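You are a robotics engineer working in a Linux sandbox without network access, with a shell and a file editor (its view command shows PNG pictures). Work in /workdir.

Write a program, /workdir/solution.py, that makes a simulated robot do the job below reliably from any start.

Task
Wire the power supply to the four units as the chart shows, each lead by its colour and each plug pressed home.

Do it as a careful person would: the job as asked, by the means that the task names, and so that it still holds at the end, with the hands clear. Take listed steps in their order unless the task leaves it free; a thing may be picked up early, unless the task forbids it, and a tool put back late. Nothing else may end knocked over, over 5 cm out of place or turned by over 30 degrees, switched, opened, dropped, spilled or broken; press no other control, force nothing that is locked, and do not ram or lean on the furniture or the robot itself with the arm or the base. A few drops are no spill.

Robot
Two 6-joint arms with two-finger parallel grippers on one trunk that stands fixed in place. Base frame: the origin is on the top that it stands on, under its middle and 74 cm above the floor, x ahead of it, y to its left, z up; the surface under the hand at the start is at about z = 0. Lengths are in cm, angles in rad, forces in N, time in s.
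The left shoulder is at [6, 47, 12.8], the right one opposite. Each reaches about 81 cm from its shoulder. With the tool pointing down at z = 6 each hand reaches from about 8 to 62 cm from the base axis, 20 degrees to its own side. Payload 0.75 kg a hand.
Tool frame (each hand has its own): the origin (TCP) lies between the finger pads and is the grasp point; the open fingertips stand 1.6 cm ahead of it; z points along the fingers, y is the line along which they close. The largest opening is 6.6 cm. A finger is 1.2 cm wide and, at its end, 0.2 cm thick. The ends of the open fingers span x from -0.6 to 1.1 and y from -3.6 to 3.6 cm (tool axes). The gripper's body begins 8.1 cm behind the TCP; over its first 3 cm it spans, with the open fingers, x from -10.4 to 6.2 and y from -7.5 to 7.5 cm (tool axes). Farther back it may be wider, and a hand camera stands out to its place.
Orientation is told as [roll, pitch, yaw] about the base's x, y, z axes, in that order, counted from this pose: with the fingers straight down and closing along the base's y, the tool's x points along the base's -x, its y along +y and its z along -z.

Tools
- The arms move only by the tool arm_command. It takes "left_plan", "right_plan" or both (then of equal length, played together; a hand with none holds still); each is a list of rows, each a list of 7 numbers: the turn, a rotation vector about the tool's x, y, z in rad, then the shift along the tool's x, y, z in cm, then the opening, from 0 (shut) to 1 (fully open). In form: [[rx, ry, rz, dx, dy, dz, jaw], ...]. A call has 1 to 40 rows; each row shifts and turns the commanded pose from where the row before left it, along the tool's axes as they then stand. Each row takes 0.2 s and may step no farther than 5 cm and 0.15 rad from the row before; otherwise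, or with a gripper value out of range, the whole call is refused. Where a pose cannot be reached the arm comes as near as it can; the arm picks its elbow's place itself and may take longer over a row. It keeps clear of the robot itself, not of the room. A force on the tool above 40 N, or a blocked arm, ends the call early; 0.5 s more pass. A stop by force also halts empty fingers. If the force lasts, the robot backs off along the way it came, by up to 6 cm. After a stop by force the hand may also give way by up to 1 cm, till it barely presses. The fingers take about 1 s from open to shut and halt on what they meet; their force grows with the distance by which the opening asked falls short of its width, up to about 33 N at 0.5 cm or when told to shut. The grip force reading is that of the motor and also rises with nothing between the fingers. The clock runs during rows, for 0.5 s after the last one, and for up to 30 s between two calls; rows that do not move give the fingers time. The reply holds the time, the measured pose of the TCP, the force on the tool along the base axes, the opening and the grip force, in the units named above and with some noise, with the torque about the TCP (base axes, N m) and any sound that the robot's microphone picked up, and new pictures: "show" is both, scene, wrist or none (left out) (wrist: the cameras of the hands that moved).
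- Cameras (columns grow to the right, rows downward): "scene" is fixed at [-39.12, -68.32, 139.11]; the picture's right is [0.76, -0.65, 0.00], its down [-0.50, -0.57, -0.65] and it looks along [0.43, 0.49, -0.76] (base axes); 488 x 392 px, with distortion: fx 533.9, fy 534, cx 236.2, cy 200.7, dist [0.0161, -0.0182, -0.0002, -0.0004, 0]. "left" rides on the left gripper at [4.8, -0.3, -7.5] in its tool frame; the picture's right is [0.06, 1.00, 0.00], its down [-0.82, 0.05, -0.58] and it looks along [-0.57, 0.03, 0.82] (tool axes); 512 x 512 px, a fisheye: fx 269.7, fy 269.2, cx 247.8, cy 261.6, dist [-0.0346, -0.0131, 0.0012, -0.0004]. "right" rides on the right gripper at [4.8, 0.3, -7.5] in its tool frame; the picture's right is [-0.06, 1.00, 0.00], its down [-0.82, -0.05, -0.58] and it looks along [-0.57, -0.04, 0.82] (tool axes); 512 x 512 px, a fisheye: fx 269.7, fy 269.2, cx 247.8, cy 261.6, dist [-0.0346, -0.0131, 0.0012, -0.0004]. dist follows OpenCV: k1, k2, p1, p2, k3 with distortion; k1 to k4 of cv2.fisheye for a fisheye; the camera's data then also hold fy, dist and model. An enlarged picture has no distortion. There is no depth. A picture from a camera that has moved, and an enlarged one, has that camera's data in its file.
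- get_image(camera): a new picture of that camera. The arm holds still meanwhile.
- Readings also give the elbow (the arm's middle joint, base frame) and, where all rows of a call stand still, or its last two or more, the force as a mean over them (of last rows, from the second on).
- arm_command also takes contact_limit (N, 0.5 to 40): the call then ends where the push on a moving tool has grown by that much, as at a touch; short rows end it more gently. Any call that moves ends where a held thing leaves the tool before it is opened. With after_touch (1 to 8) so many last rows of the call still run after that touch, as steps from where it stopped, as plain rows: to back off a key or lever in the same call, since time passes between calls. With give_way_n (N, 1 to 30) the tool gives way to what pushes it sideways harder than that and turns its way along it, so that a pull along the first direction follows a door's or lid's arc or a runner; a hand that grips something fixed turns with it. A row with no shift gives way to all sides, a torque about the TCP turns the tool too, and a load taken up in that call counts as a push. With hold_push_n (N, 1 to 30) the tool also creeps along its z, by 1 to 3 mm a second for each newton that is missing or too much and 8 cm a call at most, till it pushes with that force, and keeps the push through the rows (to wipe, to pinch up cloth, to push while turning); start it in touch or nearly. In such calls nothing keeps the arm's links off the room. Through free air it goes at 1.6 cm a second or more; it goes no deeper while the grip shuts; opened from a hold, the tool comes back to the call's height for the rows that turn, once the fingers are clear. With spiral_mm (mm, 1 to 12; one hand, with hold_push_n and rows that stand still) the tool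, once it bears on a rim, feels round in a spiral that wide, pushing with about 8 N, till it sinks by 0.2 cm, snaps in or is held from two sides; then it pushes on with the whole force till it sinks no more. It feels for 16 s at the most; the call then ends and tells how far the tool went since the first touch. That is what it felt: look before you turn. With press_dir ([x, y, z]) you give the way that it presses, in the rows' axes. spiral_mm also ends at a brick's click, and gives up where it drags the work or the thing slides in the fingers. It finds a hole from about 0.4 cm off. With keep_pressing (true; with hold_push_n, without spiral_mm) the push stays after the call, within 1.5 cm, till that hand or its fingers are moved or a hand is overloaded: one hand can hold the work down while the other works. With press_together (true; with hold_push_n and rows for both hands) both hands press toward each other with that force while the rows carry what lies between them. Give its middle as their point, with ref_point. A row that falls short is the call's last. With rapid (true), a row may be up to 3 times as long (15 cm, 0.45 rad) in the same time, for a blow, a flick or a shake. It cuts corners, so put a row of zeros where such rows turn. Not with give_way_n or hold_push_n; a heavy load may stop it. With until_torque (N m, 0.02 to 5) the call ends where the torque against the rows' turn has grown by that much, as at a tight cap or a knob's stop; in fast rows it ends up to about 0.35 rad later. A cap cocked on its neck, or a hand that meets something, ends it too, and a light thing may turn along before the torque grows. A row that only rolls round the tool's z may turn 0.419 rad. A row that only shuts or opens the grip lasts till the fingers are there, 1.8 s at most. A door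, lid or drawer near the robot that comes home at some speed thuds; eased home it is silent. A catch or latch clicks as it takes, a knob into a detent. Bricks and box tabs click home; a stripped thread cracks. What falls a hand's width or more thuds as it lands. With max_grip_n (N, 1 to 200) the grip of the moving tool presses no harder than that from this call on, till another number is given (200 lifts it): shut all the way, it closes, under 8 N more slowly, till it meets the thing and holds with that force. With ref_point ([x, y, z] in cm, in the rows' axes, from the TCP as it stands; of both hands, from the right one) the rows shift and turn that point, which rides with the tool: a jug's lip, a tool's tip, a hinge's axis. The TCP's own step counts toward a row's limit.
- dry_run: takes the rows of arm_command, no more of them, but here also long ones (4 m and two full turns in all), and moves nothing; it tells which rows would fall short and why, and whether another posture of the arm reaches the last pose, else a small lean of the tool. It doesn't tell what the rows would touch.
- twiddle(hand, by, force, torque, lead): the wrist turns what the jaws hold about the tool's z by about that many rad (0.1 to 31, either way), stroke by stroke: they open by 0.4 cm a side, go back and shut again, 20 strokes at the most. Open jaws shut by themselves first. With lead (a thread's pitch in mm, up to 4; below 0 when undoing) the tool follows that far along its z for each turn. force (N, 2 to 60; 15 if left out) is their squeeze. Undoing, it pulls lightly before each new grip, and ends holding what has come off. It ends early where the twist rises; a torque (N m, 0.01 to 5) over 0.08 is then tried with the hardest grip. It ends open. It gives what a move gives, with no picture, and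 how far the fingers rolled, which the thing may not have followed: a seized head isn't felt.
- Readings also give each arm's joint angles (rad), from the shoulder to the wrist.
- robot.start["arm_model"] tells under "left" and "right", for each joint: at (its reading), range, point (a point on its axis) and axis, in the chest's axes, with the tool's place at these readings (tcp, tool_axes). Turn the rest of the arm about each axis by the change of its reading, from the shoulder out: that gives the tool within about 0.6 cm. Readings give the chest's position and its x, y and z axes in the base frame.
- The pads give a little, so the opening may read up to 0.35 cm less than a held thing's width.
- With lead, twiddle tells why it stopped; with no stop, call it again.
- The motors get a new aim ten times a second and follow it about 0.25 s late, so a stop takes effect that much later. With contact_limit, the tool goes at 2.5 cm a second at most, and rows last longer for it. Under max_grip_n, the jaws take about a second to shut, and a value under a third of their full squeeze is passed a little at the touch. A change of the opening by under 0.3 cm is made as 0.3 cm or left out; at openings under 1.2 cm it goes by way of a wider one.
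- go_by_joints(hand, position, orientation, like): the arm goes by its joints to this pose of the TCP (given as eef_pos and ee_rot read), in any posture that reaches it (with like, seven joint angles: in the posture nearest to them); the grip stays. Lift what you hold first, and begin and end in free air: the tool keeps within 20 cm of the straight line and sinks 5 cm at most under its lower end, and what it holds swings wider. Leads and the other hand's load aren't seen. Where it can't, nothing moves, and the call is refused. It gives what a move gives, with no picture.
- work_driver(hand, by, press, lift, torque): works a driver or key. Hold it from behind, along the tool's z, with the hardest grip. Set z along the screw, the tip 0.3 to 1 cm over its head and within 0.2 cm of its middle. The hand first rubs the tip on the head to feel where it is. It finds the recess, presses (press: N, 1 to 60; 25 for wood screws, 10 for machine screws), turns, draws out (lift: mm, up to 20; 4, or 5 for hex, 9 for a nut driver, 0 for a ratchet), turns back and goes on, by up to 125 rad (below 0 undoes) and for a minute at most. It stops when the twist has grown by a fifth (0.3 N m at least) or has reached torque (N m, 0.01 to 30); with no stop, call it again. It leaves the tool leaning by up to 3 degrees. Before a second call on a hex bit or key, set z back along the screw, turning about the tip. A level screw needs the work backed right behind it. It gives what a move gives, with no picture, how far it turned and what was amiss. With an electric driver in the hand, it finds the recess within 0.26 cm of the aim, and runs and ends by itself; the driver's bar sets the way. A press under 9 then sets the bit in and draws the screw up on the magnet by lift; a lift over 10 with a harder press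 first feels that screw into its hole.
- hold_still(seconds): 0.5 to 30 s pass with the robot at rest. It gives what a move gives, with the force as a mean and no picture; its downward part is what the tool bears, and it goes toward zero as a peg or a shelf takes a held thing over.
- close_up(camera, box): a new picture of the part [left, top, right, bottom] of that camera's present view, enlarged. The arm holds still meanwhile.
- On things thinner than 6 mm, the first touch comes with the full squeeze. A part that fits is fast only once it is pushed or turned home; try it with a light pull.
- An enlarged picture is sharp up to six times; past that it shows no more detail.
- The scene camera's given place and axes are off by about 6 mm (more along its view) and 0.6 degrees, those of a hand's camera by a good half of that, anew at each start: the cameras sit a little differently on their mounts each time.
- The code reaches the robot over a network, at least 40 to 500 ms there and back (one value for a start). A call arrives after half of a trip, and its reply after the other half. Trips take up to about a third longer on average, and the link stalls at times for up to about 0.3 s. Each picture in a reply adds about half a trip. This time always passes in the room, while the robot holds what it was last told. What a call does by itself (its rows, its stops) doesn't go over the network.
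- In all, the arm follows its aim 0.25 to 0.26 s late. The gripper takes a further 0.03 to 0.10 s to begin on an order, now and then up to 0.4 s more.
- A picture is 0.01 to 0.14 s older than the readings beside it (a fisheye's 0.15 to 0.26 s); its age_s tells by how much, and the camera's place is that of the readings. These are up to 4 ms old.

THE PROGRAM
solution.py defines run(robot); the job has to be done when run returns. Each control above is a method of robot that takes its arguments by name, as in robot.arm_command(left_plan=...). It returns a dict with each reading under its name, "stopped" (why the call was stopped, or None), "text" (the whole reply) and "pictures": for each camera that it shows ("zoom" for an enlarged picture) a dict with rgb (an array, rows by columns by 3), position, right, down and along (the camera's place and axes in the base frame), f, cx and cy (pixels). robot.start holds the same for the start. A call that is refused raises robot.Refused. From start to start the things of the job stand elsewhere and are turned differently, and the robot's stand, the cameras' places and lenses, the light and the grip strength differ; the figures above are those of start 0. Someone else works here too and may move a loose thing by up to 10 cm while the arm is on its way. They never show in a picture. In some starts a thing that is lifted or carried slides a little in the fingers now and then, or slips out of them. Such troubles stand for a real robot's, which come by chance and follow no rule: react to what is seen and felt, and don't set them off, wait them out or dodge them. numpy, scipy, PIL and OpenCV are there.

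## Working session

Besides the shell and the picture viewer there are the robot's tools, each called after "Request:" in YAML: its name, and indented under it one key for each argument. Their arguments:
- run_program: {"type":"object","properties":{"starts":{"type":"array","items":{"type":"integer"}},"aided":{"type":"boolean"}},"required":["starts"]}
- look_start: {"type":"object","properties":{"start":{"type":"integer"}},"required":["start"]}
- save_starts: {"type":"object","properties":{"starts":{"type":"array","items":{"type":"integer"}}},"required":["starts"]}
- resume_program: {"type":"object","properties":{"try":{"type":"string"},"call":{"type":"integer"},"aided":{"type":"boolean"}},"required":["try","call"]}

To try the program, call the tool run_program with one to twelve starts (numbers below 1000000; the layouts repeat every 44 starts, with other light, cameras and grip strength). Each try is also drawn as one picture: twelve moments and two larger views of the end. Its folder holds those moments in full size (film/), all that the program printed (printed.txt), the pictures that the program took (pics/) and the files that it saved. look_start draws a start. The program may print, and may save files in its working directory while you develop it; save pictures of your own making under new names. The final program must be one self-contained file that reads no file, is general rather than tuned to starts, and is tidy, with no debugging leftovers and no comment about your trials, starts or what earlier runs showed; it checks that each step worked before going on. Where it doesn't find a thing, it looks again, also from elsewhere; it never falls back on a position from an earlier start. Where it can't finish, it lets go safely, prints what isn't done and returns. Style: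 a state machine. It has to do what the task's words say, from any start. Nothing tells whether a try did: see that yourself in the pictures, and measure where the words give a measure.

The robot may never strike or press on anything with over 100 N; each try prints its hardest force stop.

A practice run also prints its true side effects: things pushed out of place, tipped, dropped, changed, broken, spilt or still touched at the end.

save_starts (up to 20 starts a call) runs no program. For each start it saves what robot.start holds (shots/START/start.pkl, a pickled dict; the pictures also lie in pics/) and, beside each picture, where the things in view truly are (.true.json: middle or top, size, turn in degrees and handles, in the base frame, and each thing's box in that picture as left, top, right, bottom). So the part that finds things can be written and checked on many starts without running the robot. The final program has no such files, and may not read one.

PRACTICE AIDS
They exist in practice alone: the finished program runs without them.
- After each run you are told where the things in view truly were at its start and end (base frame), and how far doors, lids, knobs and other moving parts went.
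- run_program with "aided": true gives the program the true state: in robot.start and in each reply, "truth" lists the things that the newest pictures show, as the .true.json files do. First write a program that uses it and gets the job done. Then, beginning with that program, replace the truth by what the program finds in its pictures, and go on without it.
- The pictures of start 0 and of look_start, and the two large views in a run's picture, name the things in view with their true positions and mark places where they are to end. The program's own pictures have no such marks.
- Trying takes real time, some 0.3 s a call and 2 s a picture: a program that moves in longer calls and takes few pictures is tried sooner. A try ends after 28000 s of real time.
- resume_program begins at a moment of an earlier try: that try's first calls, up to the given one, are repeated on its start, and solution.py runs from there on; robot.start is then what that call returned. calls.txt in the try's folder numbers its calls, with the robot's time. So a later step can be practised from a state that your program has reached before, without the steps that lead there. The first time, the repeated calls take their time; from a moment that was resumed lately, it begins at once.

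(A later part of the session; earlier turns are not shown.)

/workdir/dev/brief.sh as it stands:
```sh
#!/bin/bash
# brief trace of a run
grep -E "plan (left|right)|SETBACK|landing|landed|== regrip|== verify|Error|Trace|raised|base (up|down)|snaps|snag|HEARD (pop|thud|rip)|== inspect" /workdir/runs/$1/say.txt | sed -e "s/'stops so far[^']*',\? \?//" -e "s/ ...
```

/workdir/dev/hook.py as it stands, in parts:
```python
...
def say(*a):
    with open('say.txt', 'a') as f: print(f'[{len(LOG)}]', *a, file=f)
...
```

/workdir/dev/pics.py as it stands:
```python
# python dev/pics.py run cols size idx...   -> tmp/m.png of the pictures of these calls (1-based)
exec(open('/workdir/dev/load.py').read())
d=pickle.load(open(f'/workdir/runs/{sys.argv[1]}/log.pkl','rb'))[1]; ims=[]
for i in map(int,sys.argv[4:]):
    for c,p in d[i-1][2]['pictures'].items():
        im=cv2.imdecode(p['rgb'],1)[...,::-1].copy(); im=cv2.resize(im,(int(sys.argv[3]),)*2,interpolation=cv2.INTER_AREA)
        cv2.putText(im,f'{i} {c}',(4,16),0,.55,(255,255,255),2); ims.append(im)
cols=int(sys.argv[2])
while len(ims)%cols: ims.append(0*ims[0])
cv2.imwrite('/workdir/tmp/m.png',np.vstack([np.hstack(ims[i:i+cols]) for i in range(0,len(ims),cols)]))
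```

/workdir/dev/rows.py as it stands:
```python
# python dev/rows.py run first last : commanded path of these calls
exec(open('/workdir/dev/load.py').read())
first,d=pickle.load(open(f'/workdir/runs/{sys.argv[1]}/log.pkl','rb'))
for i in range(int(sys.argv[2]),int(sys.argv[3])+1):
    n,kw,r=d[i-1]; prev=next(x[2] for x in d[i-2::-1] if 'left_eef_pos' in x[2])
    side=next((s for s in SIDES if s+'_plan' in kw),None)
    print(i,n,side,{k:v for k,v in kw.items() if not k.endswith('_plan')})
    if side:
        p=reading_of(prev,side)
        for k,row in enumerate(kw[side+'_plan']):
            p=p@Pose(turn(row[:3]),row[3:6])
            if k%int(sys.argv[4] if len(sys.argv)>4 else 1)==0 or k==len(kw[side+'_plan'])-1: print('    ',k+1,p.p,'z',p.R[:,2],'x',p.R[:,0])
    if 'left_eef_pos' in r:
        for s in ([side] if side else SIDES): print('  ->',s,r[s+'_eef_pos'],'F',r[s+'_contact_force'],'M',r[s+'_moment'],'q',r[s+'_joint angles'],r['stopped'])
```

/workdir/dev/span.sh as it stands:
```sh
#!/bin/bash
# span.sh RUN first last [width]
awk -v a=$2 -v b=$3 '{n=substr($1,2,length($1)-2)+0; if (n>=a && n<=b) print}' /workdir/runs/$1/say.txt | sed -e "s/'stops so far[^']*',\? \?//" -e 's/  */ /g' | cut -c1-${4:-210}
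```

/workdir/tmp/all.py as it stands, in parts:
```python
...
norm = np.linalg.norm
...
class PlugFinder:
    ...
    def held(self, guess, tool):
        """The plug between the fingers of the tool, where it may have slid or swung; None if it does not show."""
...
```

```bash
cd /workdir && ./dev/brief.sh 038_start48 150 | grep -v land | tail -22; python dev/presses.py 038_ | grep -v "(6.0"
```

```text
[125] plan left 52 cost 6.8 blue [36.96 41.4 0.85] PUMP 
[163] plan left 52 cost 4.4 blue [39.64 38.64 0.64] B 
[176] !! SETBACK pick the blue plug is not where it was []
[183] plan left 52 cost 4.4 blue [41.83 39. 0.86] B 
[220] plan right 90 cost 6.0 green [ 26. -13.6 0.72] [ 11.23 -17.01 0.64] 
[244] plan right 52 cost 12.9 green [ 11.36 -17.23 0.46] D 
[281] plan left 58 cost 5.5 green [29.72 -8.16 1.17] BRUSH 
[326] plan right -70 cost 6.9 red [ 34.51 -12.01 0.78] [ 20.5 -13.27 0.64] 
[356] plan right 52 cost 15.5 red [ 20.62 -13.22 0.7 ] LAMP 
[394] plan left 52 cost 8.6 red [ 29.91 -13.69 1.01] A 
[437] == inspect red t=769 wall=2111
[439] == regrip red t=769 wall=2115
[469] == inspect red t=810 wall=2269
[471] == regrip red t=810 wall=2273
[501] == inspect red t=850 wall=2420
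[503] == regrip red t=850 wall=2424
[533] == inspect red t=890 wall=2563
[535] == regrip red t=890 wall=2567
[566] == inspect red t=932 wall=2717
[568] == verify red t=932 wall=2722
[572] == verify red t=940 wall=2733
[573] wall 2741
038_start48 433 red (6.2, 4, [3.8, 8.6]) -0.45/17 -0.52/21 -0.60/25 -0.62/26 -0.66/31 -0.66/27 -0.73/33 -0.72/30 -0.73/33
038_start48 465 red (6.2, 5, [3.8, 8.6]) -0.66/10 -0.65/15 -0.65/22 -0.65/25 -0.68/27 -0.67/28 -0.71/35 -0.70/31 -0.71/34
038_start48 497 red (6.2, 5, [3.8, 8.6]) -0.66/10 -0.66/15 -0.65/21 -0.65/22 -0.69/26 -0.68/26 -0.73/35 -0.72/28 -0.72/33
038_start48 529 red (6.2, 4, [3.8, 8.6]) -0.66/8 -0.66/14 -0.66/22 -0.66/25 -0.67/28 -0.69/28 -0.71/33 -0.72/29 -0.73/34
038_start48 562 red (6.2, 5, [3.8, 8.6]) -0.63/11 -0.62/17 -0.62/20 -0.62/23 -0.62/26 -0.62/28 -0.62/27 -0.67/36 -0.67/30 -0.68/38
038_start51 247 blu (6.3, 3, [3.9, 8.6]) -0.77/11 -0.96/10 -1.03/17 -1.19/20 -1.31/18
038_start60 299 gre (6.2, 3, [3.8, 8.5]) -0.80/16 -1.52/19
038_start63 180 red (6.4, 2, [4.0, 8.8]) -0.46/16 -0.67/22 -0.97/21 -1.41/21
```

```bash
cd /workdir && ./dev/span.sh 038_start48 408 470 200 | grep -vE "look (left|right)|== choose|note red|== make|== find" | sed -e 's/\[28.6, 8.0, 6.0\].*//' ; python dev/pics.py 038_start48 3 420 432 433 438 439 449 450; python dev/rows.py 038_start48 428 428
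```

```text
[408] grip 0.0 1.15 [ 28.91 -13.19 1.67]
[409] picked 1.15 [-0.1 -0.1 1.31] ax[0.79 0.02 0.62] s0.95
[409] == carry red t=723 wall=1877
[411] == insert red t=734 wall=1927
[413] held [0.24 0.02 0.97] ax[ 0.75 -0.01 0.66] s0.94 change 0.37 world [39.06 20.86 9.86] ax[-0.04 -0.02 -1. ] s0.94 tip [0.15 0.4 2.89] TRUE [38.7, 21.3, 9.8] y-18 t2 [28.5, 8.0, 6.0] y110 t1
[416] held [0.28 0.02 0.87] ax[ 0.75 -0.01 0.66] s0.91 change 0.10 world [38.84 20.48 8.62] ax[-0. -0.01 -1. ] s0.91 tip [0.03 0.06 1.67] TRUE [38.4, 20.8, 8.5] y-18 t1 [28.5, 8.0, 6.0] y110 t1
[417] nudge [-0.02 -0.04 -0.73] tip [0.16 0.19 0.94] F [ 1.7 -0.1 3.6] 1.15
[418] nudge [-0.12 -0.14 -0.41] tip [0.14 0.07 0.53] F [2.1 0.3 4.8] 1.15
[419] nudge [-0.11 -0.05 -0.21] tip [0.01 0.08 0.31] F [ 3.4 -0.1 4.6] 1.15
[419] bear 13.0 [39.01 20.82 7.73]
[420] nudge [-0.11 0.14 -0.59] tip [-0.02 0.1 -0.11] F [-2.8 1.1 5.6] 1.15
[421] nudge [-0.1 0.13 -0.58] tip [ 0.02 0.06 -0.32] F [-0.9 1.6 12.1] 1.15
[421] pecked 0.32
[421] == press red t=745 wall=1988
[421] bear 23.0 [39.01 20.82 7.73]
[422] nudge [-0.14 0.17 -0.58] tip [ 0.01 0.05 -0.45] F [ 1.2 1.9 17.2] 1.15
[423] nudge [-0.12 0.15 -0.52] tip [ 0. 0.08 -0.52] F [ 2.2 0.6 20.7] 1.15
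[424] nudge [-0.05 0.02 -0.21] tip [-0.01 0.08 -0.6 ] F [ 2.6 2.3 24.6] 1.15
[425] nudge [-0.05 0.09 -0.27] tip [-0.01 0.08 -0.62] F [-1.2 3.6 25.7] 1.15
[426] nudge [-0.24 -0.26 -0.27] tip [ 0.02 0.09 -0.66] F [ 2.9 3.8 31.4] 1.15
[427] nudge [ 0.37 0.72 -0.05] tip [ 0.01 0.07 -0.66] F [-10.8 2. 26.7] 1.15
[428] nudge [-0.57 -0.88 -0.27] tip [-0.03 0.06 -0.73] F [ 7.3 3.8 33.2] 1.15
[429] nudge [0.66 1.23 0. ] tip [-0.04 0.05 -0.72] F [-9. 0.8 29.5] 1.15
[430] nudge [-0.38 -0.54 -0.22] tip [-0.03 0.06 -0.73] F [-4.8 3. 33.1] 1.15
[431] relax [] [38.95 20.87 6.99] [ 2.4 -1.3 2.1]
[433] held [0.43 0.02 0.67] ax[0.44 0.01 0.9 ] s0.96 change 0.65 world [38.88 20.66 6.23] ax[-0.16 -0.35 -0.92] s0.96 tip [-0.25 -0.56 -0.5 ] TRUE [38.4, 20.7, 6.2] y-18 t3 
[433] == release red t=760 wall=2080
[434] relax [] [38.95 20.86 6.99] [ 1.1 -0.3 1.9]
[435] grip 2.6 2.57 [38.94 20.87 6.98]
[437] feel [0. 0. 6.] [39.91 23.58 15.49] [ 0.5 -0.2 -7.1]
[437] == inspect red t=769 wall=2111
[439] seated A [38.64 20.34 6.2 ] ax[ 0.08 0.06 -0.99] s0.96 gap 0.26 dist 17 TRUE [38.3, 20.8, 6.2] y-18 t4 
[439] == regrip red t=769 wall=2115
[442] seated A [38.6 20.32 6.16] ax[ 0.11 0.06 -0.99] s0.97 gap 0.22 dist 20 TRUE [38.3, 20.8, 6.2] y-18 t4 
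[445] seated A [38.62 20.31 6.18] ax[ 0.11 0.06 -0.99] s0.97 gap 0.25 dist 16 TRUE [38.3, 20.8, 6.2] y-18 t4 
[450] seated A [38.63 20.33 6.22] ax[ 0.1 0.05 -0.99] s0.97 gap 0.29 dist 12 TRUE [38.3, 20.8, 6.2] y-18 t4 
[453] grip 0.0 0.62 [38.56 20.41 9.45]
[453] == press red t=787 wall=2154
[453] bear 23.0 [38.89 20.56 10.11]
[454] nudge [ 0.17 0.3 -0.55] tip [-0.33 -0.16 -0.66] F [ 0.8 -0.7 9.8] 0.62
[455] nudge [ 0.16 0.3 -0.55] tip [-0.34 -0.16 -0.65] F [-11.3 5.2 15.4] 0.62
[456] nudge [ 0.14 0.31 -0.55] tip [-0.33 -0.16 -0.65] F [-8.1 3.6 22.5] 0.62
[457] nudge [-0.04 0.08 -0.26] tip [-0.33 -0.16 -0.65] F [-8. 2.4 25.3] 0.62
[458] nudge [-0.3 -0.22 -0.26] tip [-0.3 -0.18 -0.68] F [-6.2 3.3 27.3] 0.62
[459] nudge [ 0.47 0.7 -0.26] tip [-0.28 -0.2 -0.67] F [-13.6 4.9 28.5] 0.59
[460] nudge [-0.75 -0.76 -0.26] tip [-0.21 -0.29 -0.71] F [-3.8 4.1 34.9] 0.62
[461] nudge [0.9 1.07 0. ] tip [-0.21 -0.31 -0.7 ] F [-17.2 4.3 31.1] 0.62
[462] nudge [-0.46 -0.51 -0.08] tip [-0.2 -0.3 -0.71] F [-4.9 1.2 33.5] 0.62
[463] relax [] [38.73 20.25 9.38] [ 4. -2. 5.5]
[465] held [ 1.5 -0. 2.8] ax[ 0.56 -0.01 0.83] s0.97 change 0.42 world [38.72 20.25 6.2 ] ax[ 0.05 0.09 -0.99] s0.97 tip [ 0.06 0.04 -0.66] TRUE [38.4, 20.7, 6.2] y-17 t4 
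[465] == release red t=802 wall=2247
[466] relax [] [38.72 20.25 9.38] [ 4.9 -3.3 4.5]
[467] grip 2.6 2.6 [38.76 20.3 9.37]
[469] feel [0. 0. 2.] [39.57 21.81 14.56] [-0.1 -0.4 -6.4]
[469] == inspect red t=810 wall=2269
428 arm_command left {}
     1 [37.82 21.19  6.12] z [-0.39 -0.6  -0.7 ] x [ 0.36  0.6  -0.71]
     2 [37.64 20.89  6.04] z [-0.39 -0.6  -0.7 ] x [ 0.36  0.6  -0.71]
     3 [37.45 20.59  5.96] z [-0.39 -0.6  -0.7 ] x [ 0.36  0.6  -0.71]
     4 [37.36 20.44  5.92] z [-0.39 -0.59 -0.7 ] x [ 0.36  0.61 -0.71]
  -> left [37.87, 21.31, 6.09] F [7.3, 3.8, 33.2] M [-0.03, 0.26, -0.23] q [0.333, 0.421, 0.0, 1.782, 0.806, 1.29, -2.155] None
```

View /workdir/tmp/m.png

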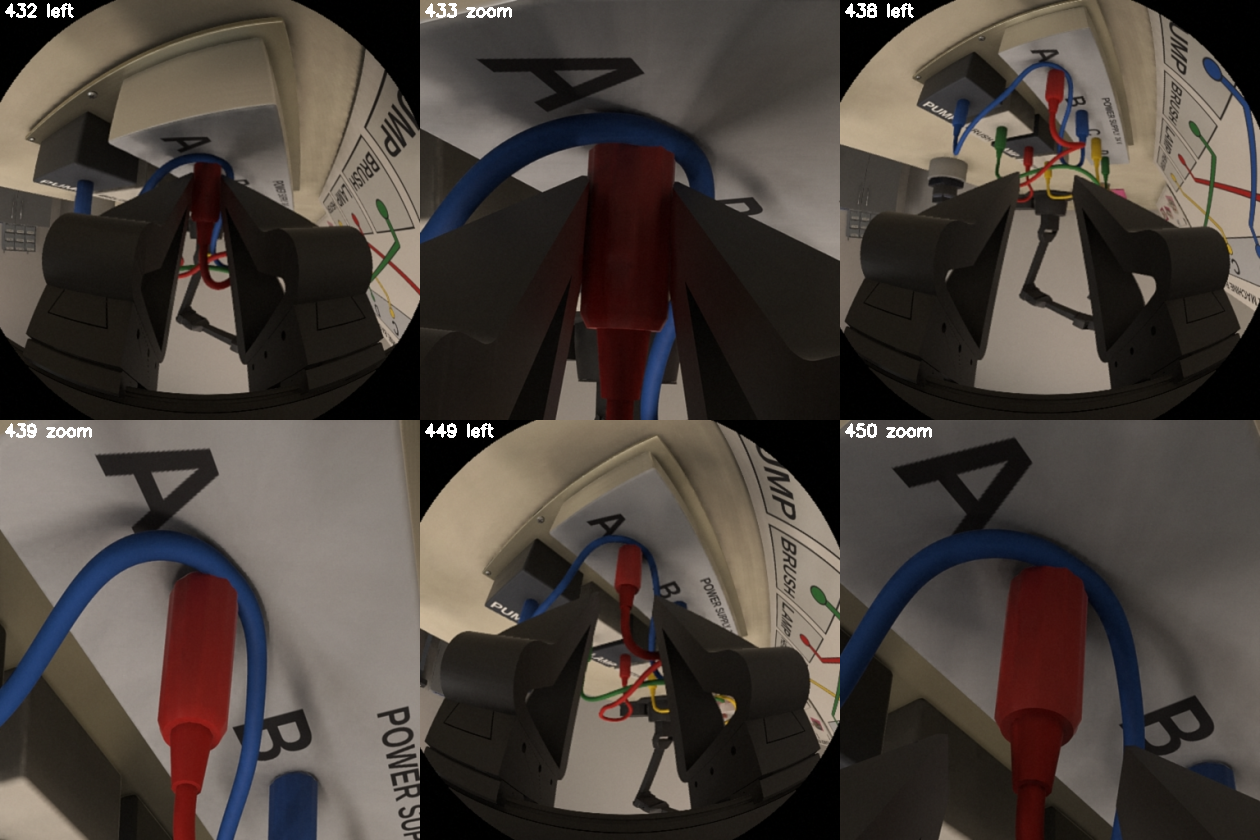

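```bash
cd /workdir && python - <<'EOF'
import pickle,cv2,re,numpy as np
ims=[]
for run,at in (('037_start25',453),('037_start27',550),('037_start29',387),('037_start28',341),('037_start21',262),('038_start51',247),('038_start60',299),('038_start63',180)):
    f,d=pickle.load(open(f'runs/{run}/log.pkl','rb'))
    i=next(int(m[1]) for m in (re.match(r'\[(\d+)\]\s+seated ',l) for l in open(f'runs/{run}/say.txt')) if m and int(m[1])>=at)
    im=cv2.resize(cv2.imdecode(d[i-1][2]['pictures']['zoom']['rgb'],1)[...,::-1],(280,280)).copy()
    cv2.putText(im,f'{run} {i}',(3,14),0,.5,(255,255,255),1); ims.append(im)
cv2.imwrite('tmp/m.png',np.vstack([np.hstack(ims[:4]),np.hstack(ims[4:])]))
EOF
cat src/45_cord.py src/75_cell.py
```

```text
# ---------------------------------------------------------------- cords

CORD_LENGTH = 27
BENDS = np.array([(0.0, 0.0)] + [(rad(bend), (k + ring / 2) * np.pi / 4)
                                 for ring, bend in enumerate((10, 22, 40)) for k in range(8)])


def cord_between(first, second):
    """The likely run of a cord from one plug to the other."""
    t = np.linspace(0, 1, 19)[:, None]
    a, b = first.at(RELIEF_END), second.at(RELIEF_END)
    for swell in np.arange(2.0, 20.0):
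        run = (1 - t) ** 2 * (a * (1 + 2 * t) - 3 * t * swell * first.axis) \
            + t ** 2 * (b * (3 - 2 * t) - 3 * (1 - t) * swell * second.axis)
        if norm(np.diff(run, axis=0), axis=1).sum() > CORD_LENGTH:
            break
    return np.maximum(run, [-np.inf, -np.inf, CORD_RADIUS])


class CordTracer(PlugFinder):
    """Follows a cord through the views, a centimetre at a time, keeping the likeliest runs."""

    def _misfits(self, points):
        """For each view, how badly the points fit its patches; a hidden point counts as half a miss."""
        misfits = []
        for view in self.views:
            depth = view.sample(view.colour_depth(self.colour), view.pixels(points), -9)
            miss = np.clip(0.1 - depth * norm(points - view.pose.p, axis=1) / view.focal[0], 0, None) ** 2
            misfits.append(np.where(self._seen(view, points), miss / (miss + 0.2), 0.35))
        return np.array(misfits)

    def solitary(self, points):
        """Whether some view shows that no other lead comes within the open fingers' span of each point."""
        return np.any([view.shows(points) & view.uncovered(self.colour, view.pixels(points),
                                                           1.7 * view.focal[0] / norm(points - view.pose.p, axis=1))
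                       for view in self.views], axis=0)

    def _impossible(self, points):
        local = self.base.local(points)[:, None]
        in_block = np.all((local > BLOCKS[:, 0]) & (local < BLOCKS[:, 1]), axis=2).any(axis=1)
        in_foot = (norm((local - FEET)[..., :2], axis=2).min(axis=1) < FOOT_RADIUS) & (points[:, 2] < 1)
        return in_block | in_foot

    def trace(self, plug, twin=None):
        """The cord's run from the plug (to its twin, if that is known), and how many views show each point of it."""
        runs, ways, costs = plug.at(RELIEF_END)[None, None], -plug.axis[None], np.zeros(1)
        bends, rounds = BENDS.T[..., None]
        for left in range(CORD_LENGTH - 1, -1, -1):
            u = unit(np.cross(ways, [0.02, 0.01, 1.0]))[:, None]
            v = np.cross(ways[:, None], u)
            ways = np.cos(bends) * ways[:, None] + np.sin(bends) * (np.cos(rounds) * u + np.sin(rounds) * v)
            points, ways = (runs[:, -1:] + ways).reshape(-1, 3), ways.reshape(-1, 3)
            costs = (costs[:, None] + 2 * BENDS[:, 0] ** 2).ravel() + self._misfits(points).sum(axis=0) \
                + 2 * self._impossible(points) + 4 * np.clip(CORD_RADIUS - points[:, 2], 0, None) ** 2
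            outlook = costs
            if twin is not None:
                near = min(left, 2)
                lacking = norm(points - twin.at(RELIEF_END - near), axis=1) - (left - near)
                outlook = costs + 0.7 * np.clip(lacking, 0, None) ** 2
            order = np.argsort(outlook)[:4000]
            cells = np.round(np.c_[points / 0.4, ways / 0.5][order]).astype(np.int64) @ 997 ** np.arange(6)
            kept = order[np.sort(np.unique(cells, return_index=True)[1])[:500]]
            runs = np.concatenate([runs[kept // len(BENDS)], points[kept, None]], axis=1)
            ways, costs = ways[kept], costs[kept]
        return runs[0], np.sum(self._misfits(runs[0]) < 0.3, axis=0)


# ---------------------------------------------------------------- the robot and what it sees

class Cell:
    """The two arms, their cameras, the running calibration and the room."""

    def __init__(self, robot):
        self.robot, self.reply = robot, robot.start
        start = robot.start
        chest = Pose(Rotation.from_matrix(np.array(start["chest axes"]).T).as_matrix(), start["chest position"])
        kinematics = {side: Kinematics(start["arm_model"][side], chest) for side in SIDES}
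        mounts = {side: reading_of(start, side).inverse() @ View(start["pictures"][side]).pose for side in SIDES}
        self.calibration = Calibration(kinematics, mounts)
        self.room = Room(self.calibration)
        self.arms = {side: Arm(self, side) for side in SIDES}
        self.finder = BaseFinder()
        self.heard = Counter()

    def call(self, control, **arguments):
        """Uses one of the robot's controls, counting the sounds of plugs that snap home or pop out."""
        reply = getattr(self.robot, control)(**arguments)
        self.heard.update(sound for sound in ("snap", "pop") if sound in str(reply.get("heard")))
        return reply

    def _hand_view(self, arm, picture, light=None):
        mount = self.calibration.mount(arm.side)
        view = View(picture, mount, arm.opening(), light)
        view.pose = arm.tool() @ mount
        return view

    def first_picture(self, arm):
        return self._hand_view(arm, self.robot.start["pictures"][arm.side])

    def picture(self, arm):
        return self._hand_view(arm, self.call("get_image", camera=arm.side)["pictures"][arm.side])

    def look(self, arm):
        """A new picture from the arm's camera, placed by the base where that shows in it."""
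        view = self.picture(arm)
        view.marks = self._sight_base(arm, view)
        if not view.marks and self._marks_due(view) >= 12 and self._seek_base(view, 13.0, 30):
            view.marks = self._sight_base(arm, view)
        return view

    def _marks_due(self, view):
        marks = self.calibration.base()(np.c_[self.finder.marks[:, :2], np.full(len(self.finder.marks), TOP)])
        distance = norm(marks - view.pose.p, axis=1)
        return np.sum(view.shows(marks) & (distance < 36) & (view.pose.p[2] - TOP > 0.3 * distance))

    def _sight_base(self, arm, view):
        """Corrects the calibration and the view's pose by the base's print; returns how many marks agree."""
        calibration, read, q = self.calibration, arm.reading(), arm.joints()
        expected, _, cov = calibration.expect(arm.side, read, q)
        spread = 2 * np.sqrt(np.diag(cov)) + np.r_[[0.2] * 3, rad([0.5] * 3)]
        unsure = spread[3:].max() > rad(2.5)
        camera, marks, cov = self.finder.locate(view, expected, spread, reach=4.0 if unsure else 1.5,
                                                yaws=rad([-6, -3, 0, 3, 6] if unsure else [0]),
                                                tilts=rad([-3, 0, 3] if unsure else [0]))
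        if len(marks) < (7 if unsure else 4):
            return 0
        if not calibration.observe(arm.side, read, q, camera, cov):
            if len(marks) < 8:
                return 0
            calibration.place_base(calibration.base(), 1.5)
            if not calibration.observe(arm.side, read, q, camera, cov):
                return 0
        view.pose = calibration.base() @ camera
        return len(marks)

    def find_base(self, arm, view):
        """Searches the whole bench ahead of the robot for the base, whose units face the robot."""
        self.calibration.place_base(Pose(turn(UP * rad(-90)), [32.0, 5.0, 0.0]), 25.0)
        return self._seek_base(view, 25.0, 24) and self._sight_base(arm, view) > 0

    def _seek_base(self, view, reach, swing):
        """Searches the view for the base within reach and swing (degrees) of where it was thought to be."""
        prior = self.calibration.base().inverse() @ view.pose
        camera, marks, _ = self.finder.locate(view, prior, np.r_[[2.0] * 3, rad([4] * 3)], reach, enough=12,
                                              yaws=rad(np.arange(-swing, swing + 1, 3)), tilts=rad([-3, 0, 3]))
        if len(marks) < 10:
            return False
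        base = view.pose @ camera.inverse()
        self.calibration.place_base(Pose(base.R, base(UP * TOP)), 3.0)
        return True

    def close_up(self, arm, view, point, radius):
        """An enlarged picture of what lies within radius of point; the arm has not moved since view."""
        half = np.clip(view.focal[0] * radius / norm(point - view.pose.p), 42, 110)
        middle = np.clip(view.pixels(point), half, view.size - 1 - half)
        box = [int(value) for value in (*(middle - half), *(middle + half))]
        zoom = self._hand_view(arm, self.call("close_up", camera=arm.side, box=box)["pictures"]["zoom"], view.light)
        zoom.pose, zoom.marks = view.pose, view.marks
        return zoom

    def viewpoints(self, arm, target, distance, **options):
        return arm.planner.viewpoints(arm.tool(), target, distance, self.calibration.mount(arm.side), **options)

    def visit(self, arm, viewpoints):
        """Looks from the cheapest of the viewpoints that the arm has a free way to; None if there is none."""
        for _, pose in sorted(viewpoints, key=by_cost)[:4]:
            way = arm.way_to(pose, FULL_OPENING)
            if way is not None:
                arm.travel(pose, FULL_OPENING, way=way)
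                return self.look(arm)
        return None

    def look_round(self, arm, target, distance, count=2):
        """Views of target along different lines of sight."""
        views = []
        for _ in range(count):
            view = self.visit(arm, self.viewpoints(arm, target, distance, taken=[target - v.pose.p for v in views]))
            if view is not None:
                views.append(view)
        return views
```

View /workdir/tmp/m.png

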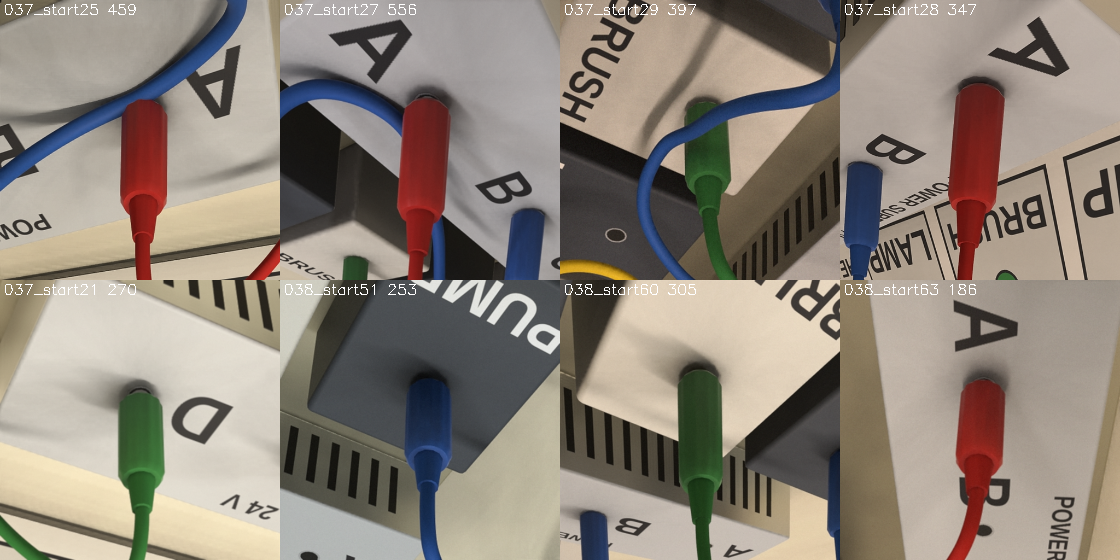

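```bash
cd /workdir && ./dev/brief.sh 038_start63 170 | head -48
```

```text
[48] plan right 90 cost 4.7 red [18.11 3.77 0.65] [ 11.39 -11.53 0.64] LIFT left [-9.9 -7.9 5. ]
[81] raised [ 1.01 -0.63 1.93] [-2.9, 2.8, -24.1] 5.59
[82] base up [([37.1, 13.3, 3.1], -87.0, 5)] TRUE [19.6, 7.6, 0.7] y66 t90 [17.7, 3.1, 2.4] y66 t89
[94] base down [([36.9, 13.3, 2.3], -87.0, 0)] TRUE [17.4, 8.7, 0.7] y29 t90 [11.8, -11.6, 0.7] y125 t90
[98] plan left 52 cost 5.4 red [ 11.77 -11.21 0.7 ] LAMP 
[114] landing [16.29 12.99 0.64] cs -150 bearing 170
[115] landed TRUE [21.4, 8.7, 1.2] y-106 t62 [32.8, 10.2, 10.2] y-54 t1
[141] plan left 52 cost 3.7 red [21.76 8.58 0.97] A 
[183] == inspect red t=308 wall=758
[186] == regrip red t=310 wall=765
[214] plan left -90 cost 4.9 yellow [16.97 20.76 0.76] [ 6.13 12.38 0.64] 
[238] plan left 52 cost 9.2 yellow [ 6.85 23.53 0.72] HEATER 
[252] landing [17.34 9.03 0.64] cs -150 bearing 160
[253] landed TRUE [33.3, 3.4, 9.9] y-54 t2 [18.5, 6.0, 0.7] y40 t86
[275] plan left 64 cost 7.2 yellow [18.76 5.99 0.67] C 
[310] plan left 52 cost 7.2 blue [20.46 42.61 0.61] PUMP 
[324] landing [41.04 37.69 0.64] cs 10 bearing 60
[325] landed TRUE [32.4, 23.2, 9.9] y100 t1 [44.7, 39.9, 1.1] y-33 t65
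[346] plan left 52 cost 5.5 blue [44.63 39.84 0.67] B 
[382] plan right 90 cost 6.3 green [ 32.28 -13.86 0.51] [ 16.35 -13.77 0.64] 
[403] plan right 44 cost 15.4 green [ 16.68 -13.7 0.53] D 
[417] landing [ 42.75 -13.33 0.64] cs 20 bearing -90
[418] landed TRUE [42.8, 3.4, 9.4] y112 t2 [43.4, -10.6, 1.0] y166 t73
[443] plan right 90 cost 30.0 green [ 43.85 -10.3 0.62] [ 28.62 -10.46 0.64] 
[468] plan right 105 cost 31.9 green [38.62 -4.14 0.65] [ 37.57 -15.62 0.64] 
[498] plan right 105 cost 32.1 green [40.9 -8.82 0.67] [ 47.96 -15.65 0.64] 
[523] plan right -105 cost 32.3 green [ 47.02 -12.2 0.9 ] [39.69 -7.91 0.64] 
[547] plan right 105 cost 33.5 green [40.08 -7.78 0.53] [23.48 -1.49 0.64] 
[574] plan right -70 cost 27.2 green [33.24 -2.13 0.83] [42.77 -8.29 0.64] overhang 13.3 
[605] plan right 52 cost 18.5 green [38.74 6.47 2.17] [30.08 -9.06 0.64] overhang 10.3 
[630] !! SETBACK plan_tug the green plug is not where it was []
[688] !! SETBACK find_plugs no loose green plug is to be seen []
[739] !! SETBACK find_plugs no loose green plug is to be seen []
[789] !! SETBACK find_plugs no loose green plug is to be seen []
[850] !! SETBACK find_plugs no loose green plug is to be seen []
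[911] !! SETBACK find_plugs no loose green plug is to be seen []
[946] !! SETBACK plan_tug the green plug is not where it was []
[1009] !! SETBACK find_plugs no loose green plug is to be seen []
[1009] wall 4357
```

```bash
cd /workdir && ./dev/brief.sh 038_start55 150 | grep -v "out of the hands" | tail -22
```

```text
[132] landed TRUE [33.8, 33.0, 1.7] y17 t44 [25.7, 18.4, 10.0] y101 t2
[155] plan left 52 cost 2.8 blue [33.98 32.78 1.03] B 
[191] plan right 52 cost 11.6 green [ 27.73 -20.42 0.95] D 
[211] landing [ 34.54 -18.46 0.64] cs -19 bearing -90
[212] landed TRUE [34.5, -1.8, 10.1] y63 t4 [33.8, -17.7, 1.8] y131 t41
[234] plan right 58 cost 6.4 green [ 34.72 -17.32 0.97] BRUSH 
[268] plan right 90 cost 6.2 red [ 20.49 -12.08 0.69] [ 7.56 -17.14 0.64] 
[289] plan left 52 cost 12.1 red [ 8.01 -2.93 1.58] A 
[305] !! SETBACK carry the red plug cannot be seated as it is held []
[317] plan left 58 cost 13.5 red [ 9.34 14.38 0.84] A 
[331] landing [45.86 31.37 0.64] cs -60 bearing 50
[332] landed TRUE [35.1, 18.2, 9.9] y38 t4 [47.6, 26.6, 1.0] y157 t70
[356] plan left -105 cost 31.4 red [47.15 26.94 0.68] [34.95 38.38 0.64] 
[384] plan left 105 cost 30.2 red [37.27 26.3 0.68] [25.94 33.96 0.64] 
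[405] plan left 105 cost 33.2 red [29.78 24.82 0.84] [17.62 28.37 0.64] 
[426] plan left -70 cost 38.6 red [24.3 23.75 0.83] [43.94 33.96 0.64] 
[453] !! SETBACK pick the red plug keeps moving away []
[586] plan left -70 cost 21.7 red [24.36 23.77 0.81] [43.92 33.98 0.64] overhang 5.3 
[593] !! SETBACK pinch_cord the fingers did not close on the red cord alone []
[636] == verify red t=1140 wall=2757
[640] == verify red t=1150 wall=2772
[641] wall 2780
```

```bash
cd /workdir && ./dev/span.sh 038_start63 436 690 200 | grep -E "note green|grip|traced|HEARD|feel" | cut -c1-150 | head -36; python - <<'EOF'
import pickle
f,d=pickle.load(open('/workdir/runs/038_start63/log.pkl','rb'))
last=None
for i,(n,kw,r) in enumerate(d):
    for t in r.get('truth',[]):
        if t['name']=='machine base':
            v=(t['centre'][:2],t['yaw'])
            if last is None or abs(v[0][0]-last[0][0])+abs(v[0][1]-last[0][1])>.5: print(i+1,v); last=v
EOF
python dev/pics.py 038_start63 4 320 441 443 466 468 521 523 572 603; mv tmp/m.png tmp/m1.png;  python dev/pics.py 038_start55 4 320 354 356 382 384 403 405 424 426
```

```text
[437] grip 2.6 2.64 [41.96 3.38 6.62]
[439] feel [ 0. 0. 10.] [38.96 2.36 17.52] [ 1.4 1.3 -7.9]
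[443] note green ['[ 43.85 -10.3 0.62] ax[-0.55 -0.83 -0.03] s0.98'] 1 TRUE [42.5, 3.7, 6.0] y114 t0 [43.6, -10.4, 0.7] y150 t88
[453] grip 0.0 1.16 [ 43.76 -10.22 1.86]
[459] grip 2.6 2.56 [ 29.02 -10.37 2.73]
[464] note green ['[38.68 -4.14 0.77] ax[-0.9 -0.41 0.16] s0.95'] 1 TRUE [42.5, 3.7, 6.0] y114 t0 [38.5, -4.2, 0.7] y109 t90
[468] note green ['[38.62 -4.14 0.65] ax[-0.95 -0.32 0. ] s0.98'] 1 TRUE [42.5, 3.7, 6.0] y114 t0 [38.5, -4.2, 0.7] y109 t90
[478] grip 0.0 1.14 [38.84 -4.2 1.81]
[484] grip 2.6 2.55 [ 37.93 -15.68 2.03]
[489] note green ['[45.31 10.35 4.69] ax[-0.34 -0.94 -0.03] s0.94'] 1 TRUE [40.7, -8.8, 0.7] y137 t90
[494] note green ['[40.82 -8.9 0.54] ax[-0.68 -0.74 -0.02] s0.97'] 1 TRUE [42.5, 3.7, 6.0] y114 t0 [40.7, -8.8, 0.7] y137 t90
[498] note green ['[40.9 -8.82 0.67] ax[-0.7 -0.72 0.04] s0.97'] 1 TRUE [42.5, 3.7, 6.0] y114 t0 [40.7, -8.8, 0.7] y137 t90
[512] grip 0.0 1.14 [41.35 -9.07 1.91]
[518] grip 2.6 2.55 [ 47.92 -15.81 2.07]
[523] note green ['[ 47.02 -12.2 0.9 ] ax[-0.14 -0.96 0.23] s0.93'] 1 TRUE [42.5, 3.7, 6.0] y114 t0 [46.8, -12.2, 0.7] y170 t90
[536] grip 0.0 1.16 [ 47.15 -12.74 1.76]
[542] grip 2.6 2.56 [39.81 -8.34 2.67]
[547] note green ['[40.08 -7.78 0.53] ax[-0.8 -0.6 0.01] s0.98'] 1 TRUE [42.5, 3.7, 6.0] y114 t0 [39.8, -7.8, 0.7] y127 t90
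[557] grip 0.0 1.14 [40.26 -7.85 1.83]
[563] grip 2.6 2.55 [23.81 -1.61 2.15]
[568] note green ['[33.22 -2.15 0.89] ax[-0.99 -0.01 0.16] s0.92'] 1 TRUE [42.5, 3.7, 6.0] y114 t0 [33.0, -2.2, 0.7] y90 t90
[574] note green ['[33.24 -2.13 0.83] ax[-1. 0. 0.03] s0.97'] 1 TRUE [42.5, 3.7, 6.0] y114 t0 [33.0, -2.2, 0.7] y90 t90
[574] traced 3333333333333333333332223232 under 0 foot 0.5
[583] grip 0.0 0.23 [47.08 -3.36 1.72]
[589] grip 2.6 2.63 [32.33 -5.09 3.3 ]
[594] note green ['[38.75 6.41 2.26] ax[ 0.26 0.88 -0.4 ] s0.80'] 1 TRUE [42.4, 3.6, 6.0] y113 t3 [38.4, 6.4, 2.1] y-124 t67
[599] note green ['[38.68 6.51 2.43] ax[ 0.27 0.75 -0.6 ] s0.75'] 1 TRUE [42.4, 3.6, 6.0] y113 t3 [38.4, 6.4, 2.1] y-124 t67
[605] note green ['[38.74 6.47 2.17] ax[ 0.31 0.87 -0.38] s0.93'] 1 TRUE [42.4, 3.6, 6.0] y113 t3 [38.4, 6.4, 2.1] y-124 t67
[605] traced 3233332133332321222111233333 under 0 foot -3.6
[613] grip 0.0 0.36 [33.67 -2.49 6.49]
[619] grip 2.6 2.65 [ 38.07 -10.95 3.7 ]
[624] note green ['[29.44 -1.23 1.15] ax[-0.67 -0.54 -0.51] s0.77'] 1 TRUE [37.0, -0.9, 6.1] y99 t4 [35.0, -0.8, 5.2] y123 t90
[630] note green ['[29.44 -1.23 1.15] ax[-0.67 -0.54 -0.51] s0.77'] 0 TRUE [37.0, -0.9, 6.1] y99 t4 [35.0, -0.8, 5.2] y123 t90
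[634] note green ['[29.44 -1.23 1.15] ax[-0.67 -0.54 -0.51] s0.77'] 0 TRUE [37.0, -0.9, 6.1] y99 t4 [35.0, -0.8, 5.2] y123 t90
[639] note green ['[29.44 -1.23 1.15] ax[-0.67 -0.54 -0.51] s0.77'] 0 TRUE [37.0, -0.9, 6.1] y99 t4 [35.0, -0.8, 5.2] y123 t90
[643] note green ['[46.23 -1.86 0.57] ax[-0.9 0.13 0.42] s0.73'] 1 TRUE [37.0, -0.9, 6.1] y99 t4 [35.0, -0.8, 5.2] y123 t90
2 ([36.8, 13.5], -88.0)
81 ([37.1, 13.3], -87.0)
614 ([35.5, 12.5], -93.0)
615 ([34.1, 10.0], -102.0)
```

View /workdir/tmp/m1.png

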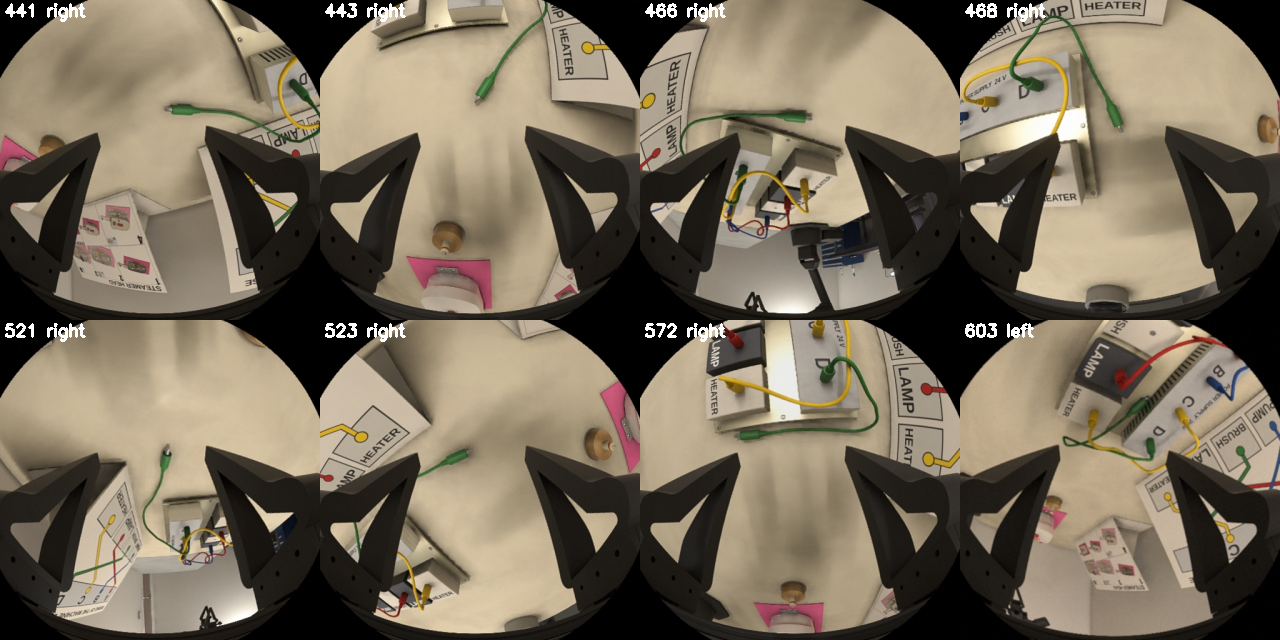

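View /workdir/tmp/m.png

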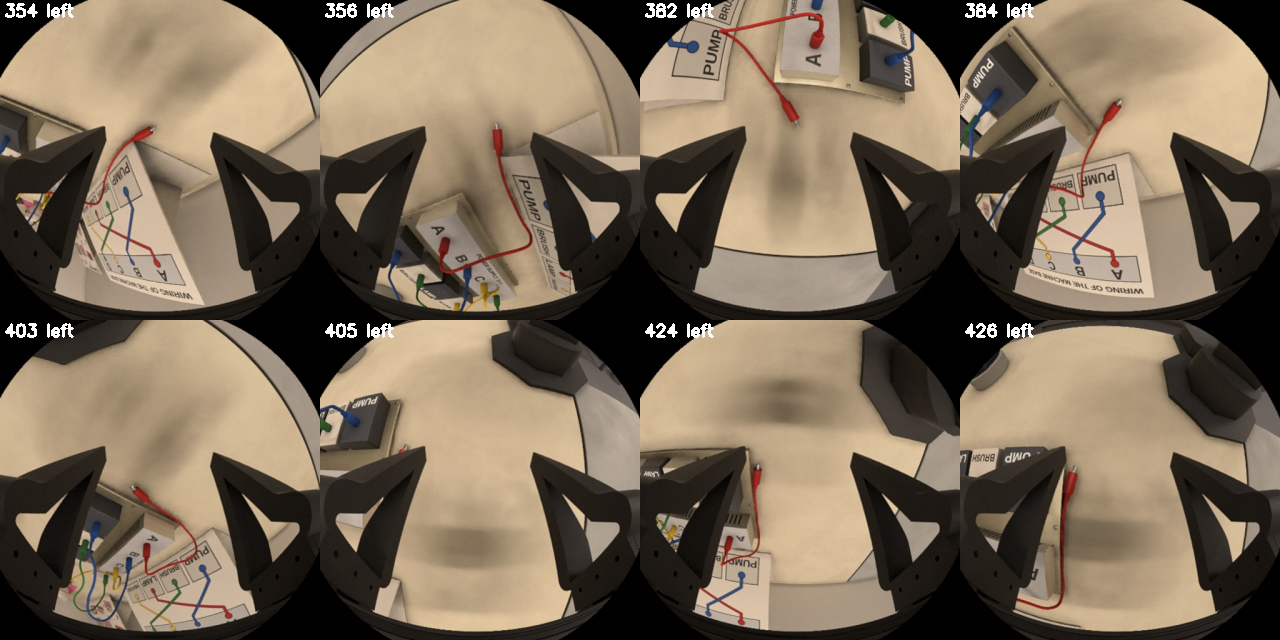

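```bash
cd /workdir && cat > dev/landfit.py <<'EOF'
import re,glob,sys,numpy as np
np.set_printoptions(precision=0,suppress=True)
f=lambda s:np.array([float(x) for x in re.findall(r'-?\d+\.?\d*',s)])
rows=[];wr=lambda a:(a+180)%360-180
for path in sorted(glob.glob('/workdir/runs/02[5-9]_*/say.txt')+glob.glob('/workdir/runs/0[3-9]*_*/say.txt')):
    cs=None;wait=None
    for l in open(path):
        if ' plan left' in l or ' plan right' in l:
            if wait and last is not None and colour in l:
                t=sorted(last,key=lambda x:x[0][2]); tw,held=t; d=tw[0][:2]-held[0][:2]; bb=np.degrees(np.arctan2(d[1],d[0]))
                if held[0][2]>5.8: rows.append((wr(cs-b),wr(bb-b),np.linalg.norm(d),wr(tw[1]+90-bb),sock,b,float(l.split('cost')[1].split()[0]),path.split('/')[3]))
            sock=l.split(']')[2].strip(); colour=l.split()[6]; wait=None
        if ' landing ' in l and ' cs ' in l: cs,b=f(l.split(' cs ')[1])[:2]; wait=True; last=None
        if wait and 'note '+colour in l and 'TRUE' in l:
            t=[(f(a),int(y),int(tt)) for a,y,tt in re.findall(r'(\[[^\]]*\]) y(-?\d+) t(\d+)',l.split('TRUE')[1])]
            if len(t)==2: last=t
for name,socks in (('supply','ABCD'),('units',('PUMP','HEATER','LAMP','BRUSH'))):
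    a=np.array([r[:4] for r in rows if r[4] in socks]); print(name,len(a))
    for lo,hi in ((-180,-85),(-85,-55),(-55,-25),(-25,25),(25,55),(55,85),(85,180)):
        m=(a[:,0]>=lo)&(a[:,0]<hi)
        if m.any(): print(' skew',lo,hi,m.sum(),'swing',np.percentile(a[m,1],[15,50,85]),'reach',np.percentile(a[m,2],[15,50,85]),'heading',np.percentile(a[m,3],[15,50,85]))
for s in ('A','D','LAMP','BRUSH'):
    print(s,' | '.join(f'b{r[5]:.0f} s{r[0]:.0f}>{r[1]:.0f},{r[2]:.0f},h{r[3]:.0f} c{r[6]:.0f}' for r in sorted(rows) if r[4]==s))
EOF
python dev/landfit.py;  python dev/rows.py 038_start63 614 615 8 | cut -c1-150
```

```text
supply 37
 skew -180 -85 22 swing [-19.  -8.  11.] reach [ 9. 13. 15.] heading [-140.   12.   54.]
 skew -85 -55 3 swing [-15. -11.  -6.] reach [14. 16. 19.] heading [ 4. 33. 44.]
 skew 55 85 4 swing [ 4. 10. 13.] reach [16. 19. 22.] heading [-35. -13.   8.]
 skew 85 180 8 swing [ 8.  9. 16.] reach [14. 16. 19.] heading [-27. -24. 134.]
units 99
 skew -85 -55 3 swing [-31.  -6.  -6.] reach [14. 15. 19.] heading [-112.  -17.   22.]
 skew -55 -25 34 swing [-6. -3.  1.] reach [15. 17. 21.] heading [-17. -11.  42.]
 skew -25 25 8 swing [-2.  1.  3.] reach [17. 19. 19.] heading [-24. -18.  16.]
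 skew 25 55 32 swing [ 2.  6. 15.] reach [15. 17. 21.] heading [-28. -24. 148.]
 skew 55 85 9 swing [ 6. 14. 24.] reach [12. 16. 16.] heading [-57. -27. 112.]
 skew 85 180 13 swing [ 3.  9. 15.] reach [15. 21. 23.] heading [-33.  -5.   5.]
A b50 s-110>-16,15,h-148 c31 | b50 s-110>-3,8,h-137 c30 | b50 s-101>-18,12,h42 c9 | b90 s-100>-32,13,h41 c28 | b40 s-99>-24,14,h32 c32 | b70 s-91>102,5,h32 c8 | b40 s-90>-10,15,h38 c8 | b40 s-90>-5,21,h4 c11 | b60 s-80>-11,20,h-8 c21 | b50 s-71>-4,13,h48 c9 | b40 s-59>-17,16,h33 c21
D b-120 s-121>19,7,h175 c10 | b-110 s-120>-19,13,h2 c6 | b-130 s-111>9,10,h-28 c30 | b-130 s-111>18,9,h20 c7 | b-140 s-110>-18,16,h-140 c7 | b-130 s-110>5,10,h-115 c6 | b-130 s-101>-13,15,h56 c4 | b-140 s-101>7,12,h-150 c6 | b-140 s-100>3,11,h-171 c6 | b-140 s-100>9,13,h-7 c7 | b-130 s-100>11,9,h-4 c8 | b-140 s-99>-15,12,h95 c6 | b-150 s-91>-25,18,h131 c7 | b-130 s-90>-11,16,h35 c4 | b-90 s71>-0,16,h-38 c6 | b-60 s80>11,16,h-31 c9 | b-50 s80>14,21,h10 c31 | b-60 s81>10,22,h5 c10 | b-70 s89>8,18,h-26 c8 | b-70 s89>9,15,h-27 c13 | b-70 s90>9,16,h-27 c10 | b-60 s90>9,21,h2 c8 | b-80 s99>16,11,h145 c30 | b-80 s101>20,19,h141 c17 | b-90 s110>4,14,h-34 c30 | b-100 s111>14,14,h-21 c8
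LAMP b170 s-60>-6,20,h-17 c4 | b160 s-50>-6,17,h19 c3 | b170 s-50>-3,20,h-12 c6 | b170 s30>-0,16,h-43 c4 | b170 s30>6,20,h15 c5 | b170 s30>17,15,h148 c5 | b160 s40>8,21,h39 c3 | b160 s40>11,16,h-31 c3 | b170 s40>17,11,h153 c4 | b160 s50>20,14,h151 c4 | b-80 s89>8,23,h-3 c30 | b-80 s89>9,23,h-3 c13 | b-80 s90>-1,20,h5 c30 | b-90 s90>2,21,h14 c30 | b-80 s90>8,18,h5 c29 | b-80 s99>9,24,h-9 c9 | b-80 s99>14,23,h-2 c8 | b-80 s100>9,15,h-32 c11 | b-90 s110>3,21,h-5 c9 | b-70 s110>5,16,h-36 c8 | b-90 s110>16,24,h-12 c30
BRUSH b170 s-61>-6,15,h39 c9 | b90 s-60>-41,13,h-153 c8 | b80 s-51>-0,22,h-10 c25 | b80 s-44>-13,17,h-34 c5 | b-160 s0>-2,19,h-19 c5 | b-160 s9>2,19,h-18 c6 | b180 s20>2,19,h-25 c5 | b180 s30>20,15,h147 c6
614 arm_command right {}
     1 [33.24 -2.04  7.25] z [ 0.33  0.28 -0.9 ] x [0.59 0.69 0.43]
     9 [33.17 -1.8  20.63] z [ 0.33  0.28 -0.9 ] x [0.59 0.69 0.43]
  -> right [34.05, -2.15, 18.0] F [6.0, 5.0, -14.9] M [0.08, -0.15, 0.05] q [1.077, 0.351, 0.0, 1.306, -0.194, 1.127, -2.838] None
615 arm_command right {}
     1 [34.33 -2.42 16.85] z [ 0.31  0.2  -0.93] x [0.62 0.69 0.36]
     9 [34.99 -4.99 14.2 ] z [ 0.14  0.1  -0.99] x [ 0.98 -0.14  0.12]
     17 [35.14 -7.35 13.37] z [-0.07  0.08 -0.99] x [ 0.36 -0.93 -0.1 ]
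     25 [35.23 -9.74 12.53] z [-0.28  0.11 -0.95] x [-0.62 -0.78  0.1 ]
     33 [ 35.26 -12.16  11.67] z [-0.48  0.18 -0.86] x [-0.86  0.13  0.5 ]
     36 [ 35.26 -12.92  11.41] z [-0.53  0.21 -0.82] x [-0.7   0.43  0.57]
  -> right [34.36, -10.65, 13.53] F [6.3, 14.2, -3.1] M [0.0, -0.28, -0.18] q [0.684, 0.525, 0.0, 1.237, 0.539, 1.642, 1.107] None
```

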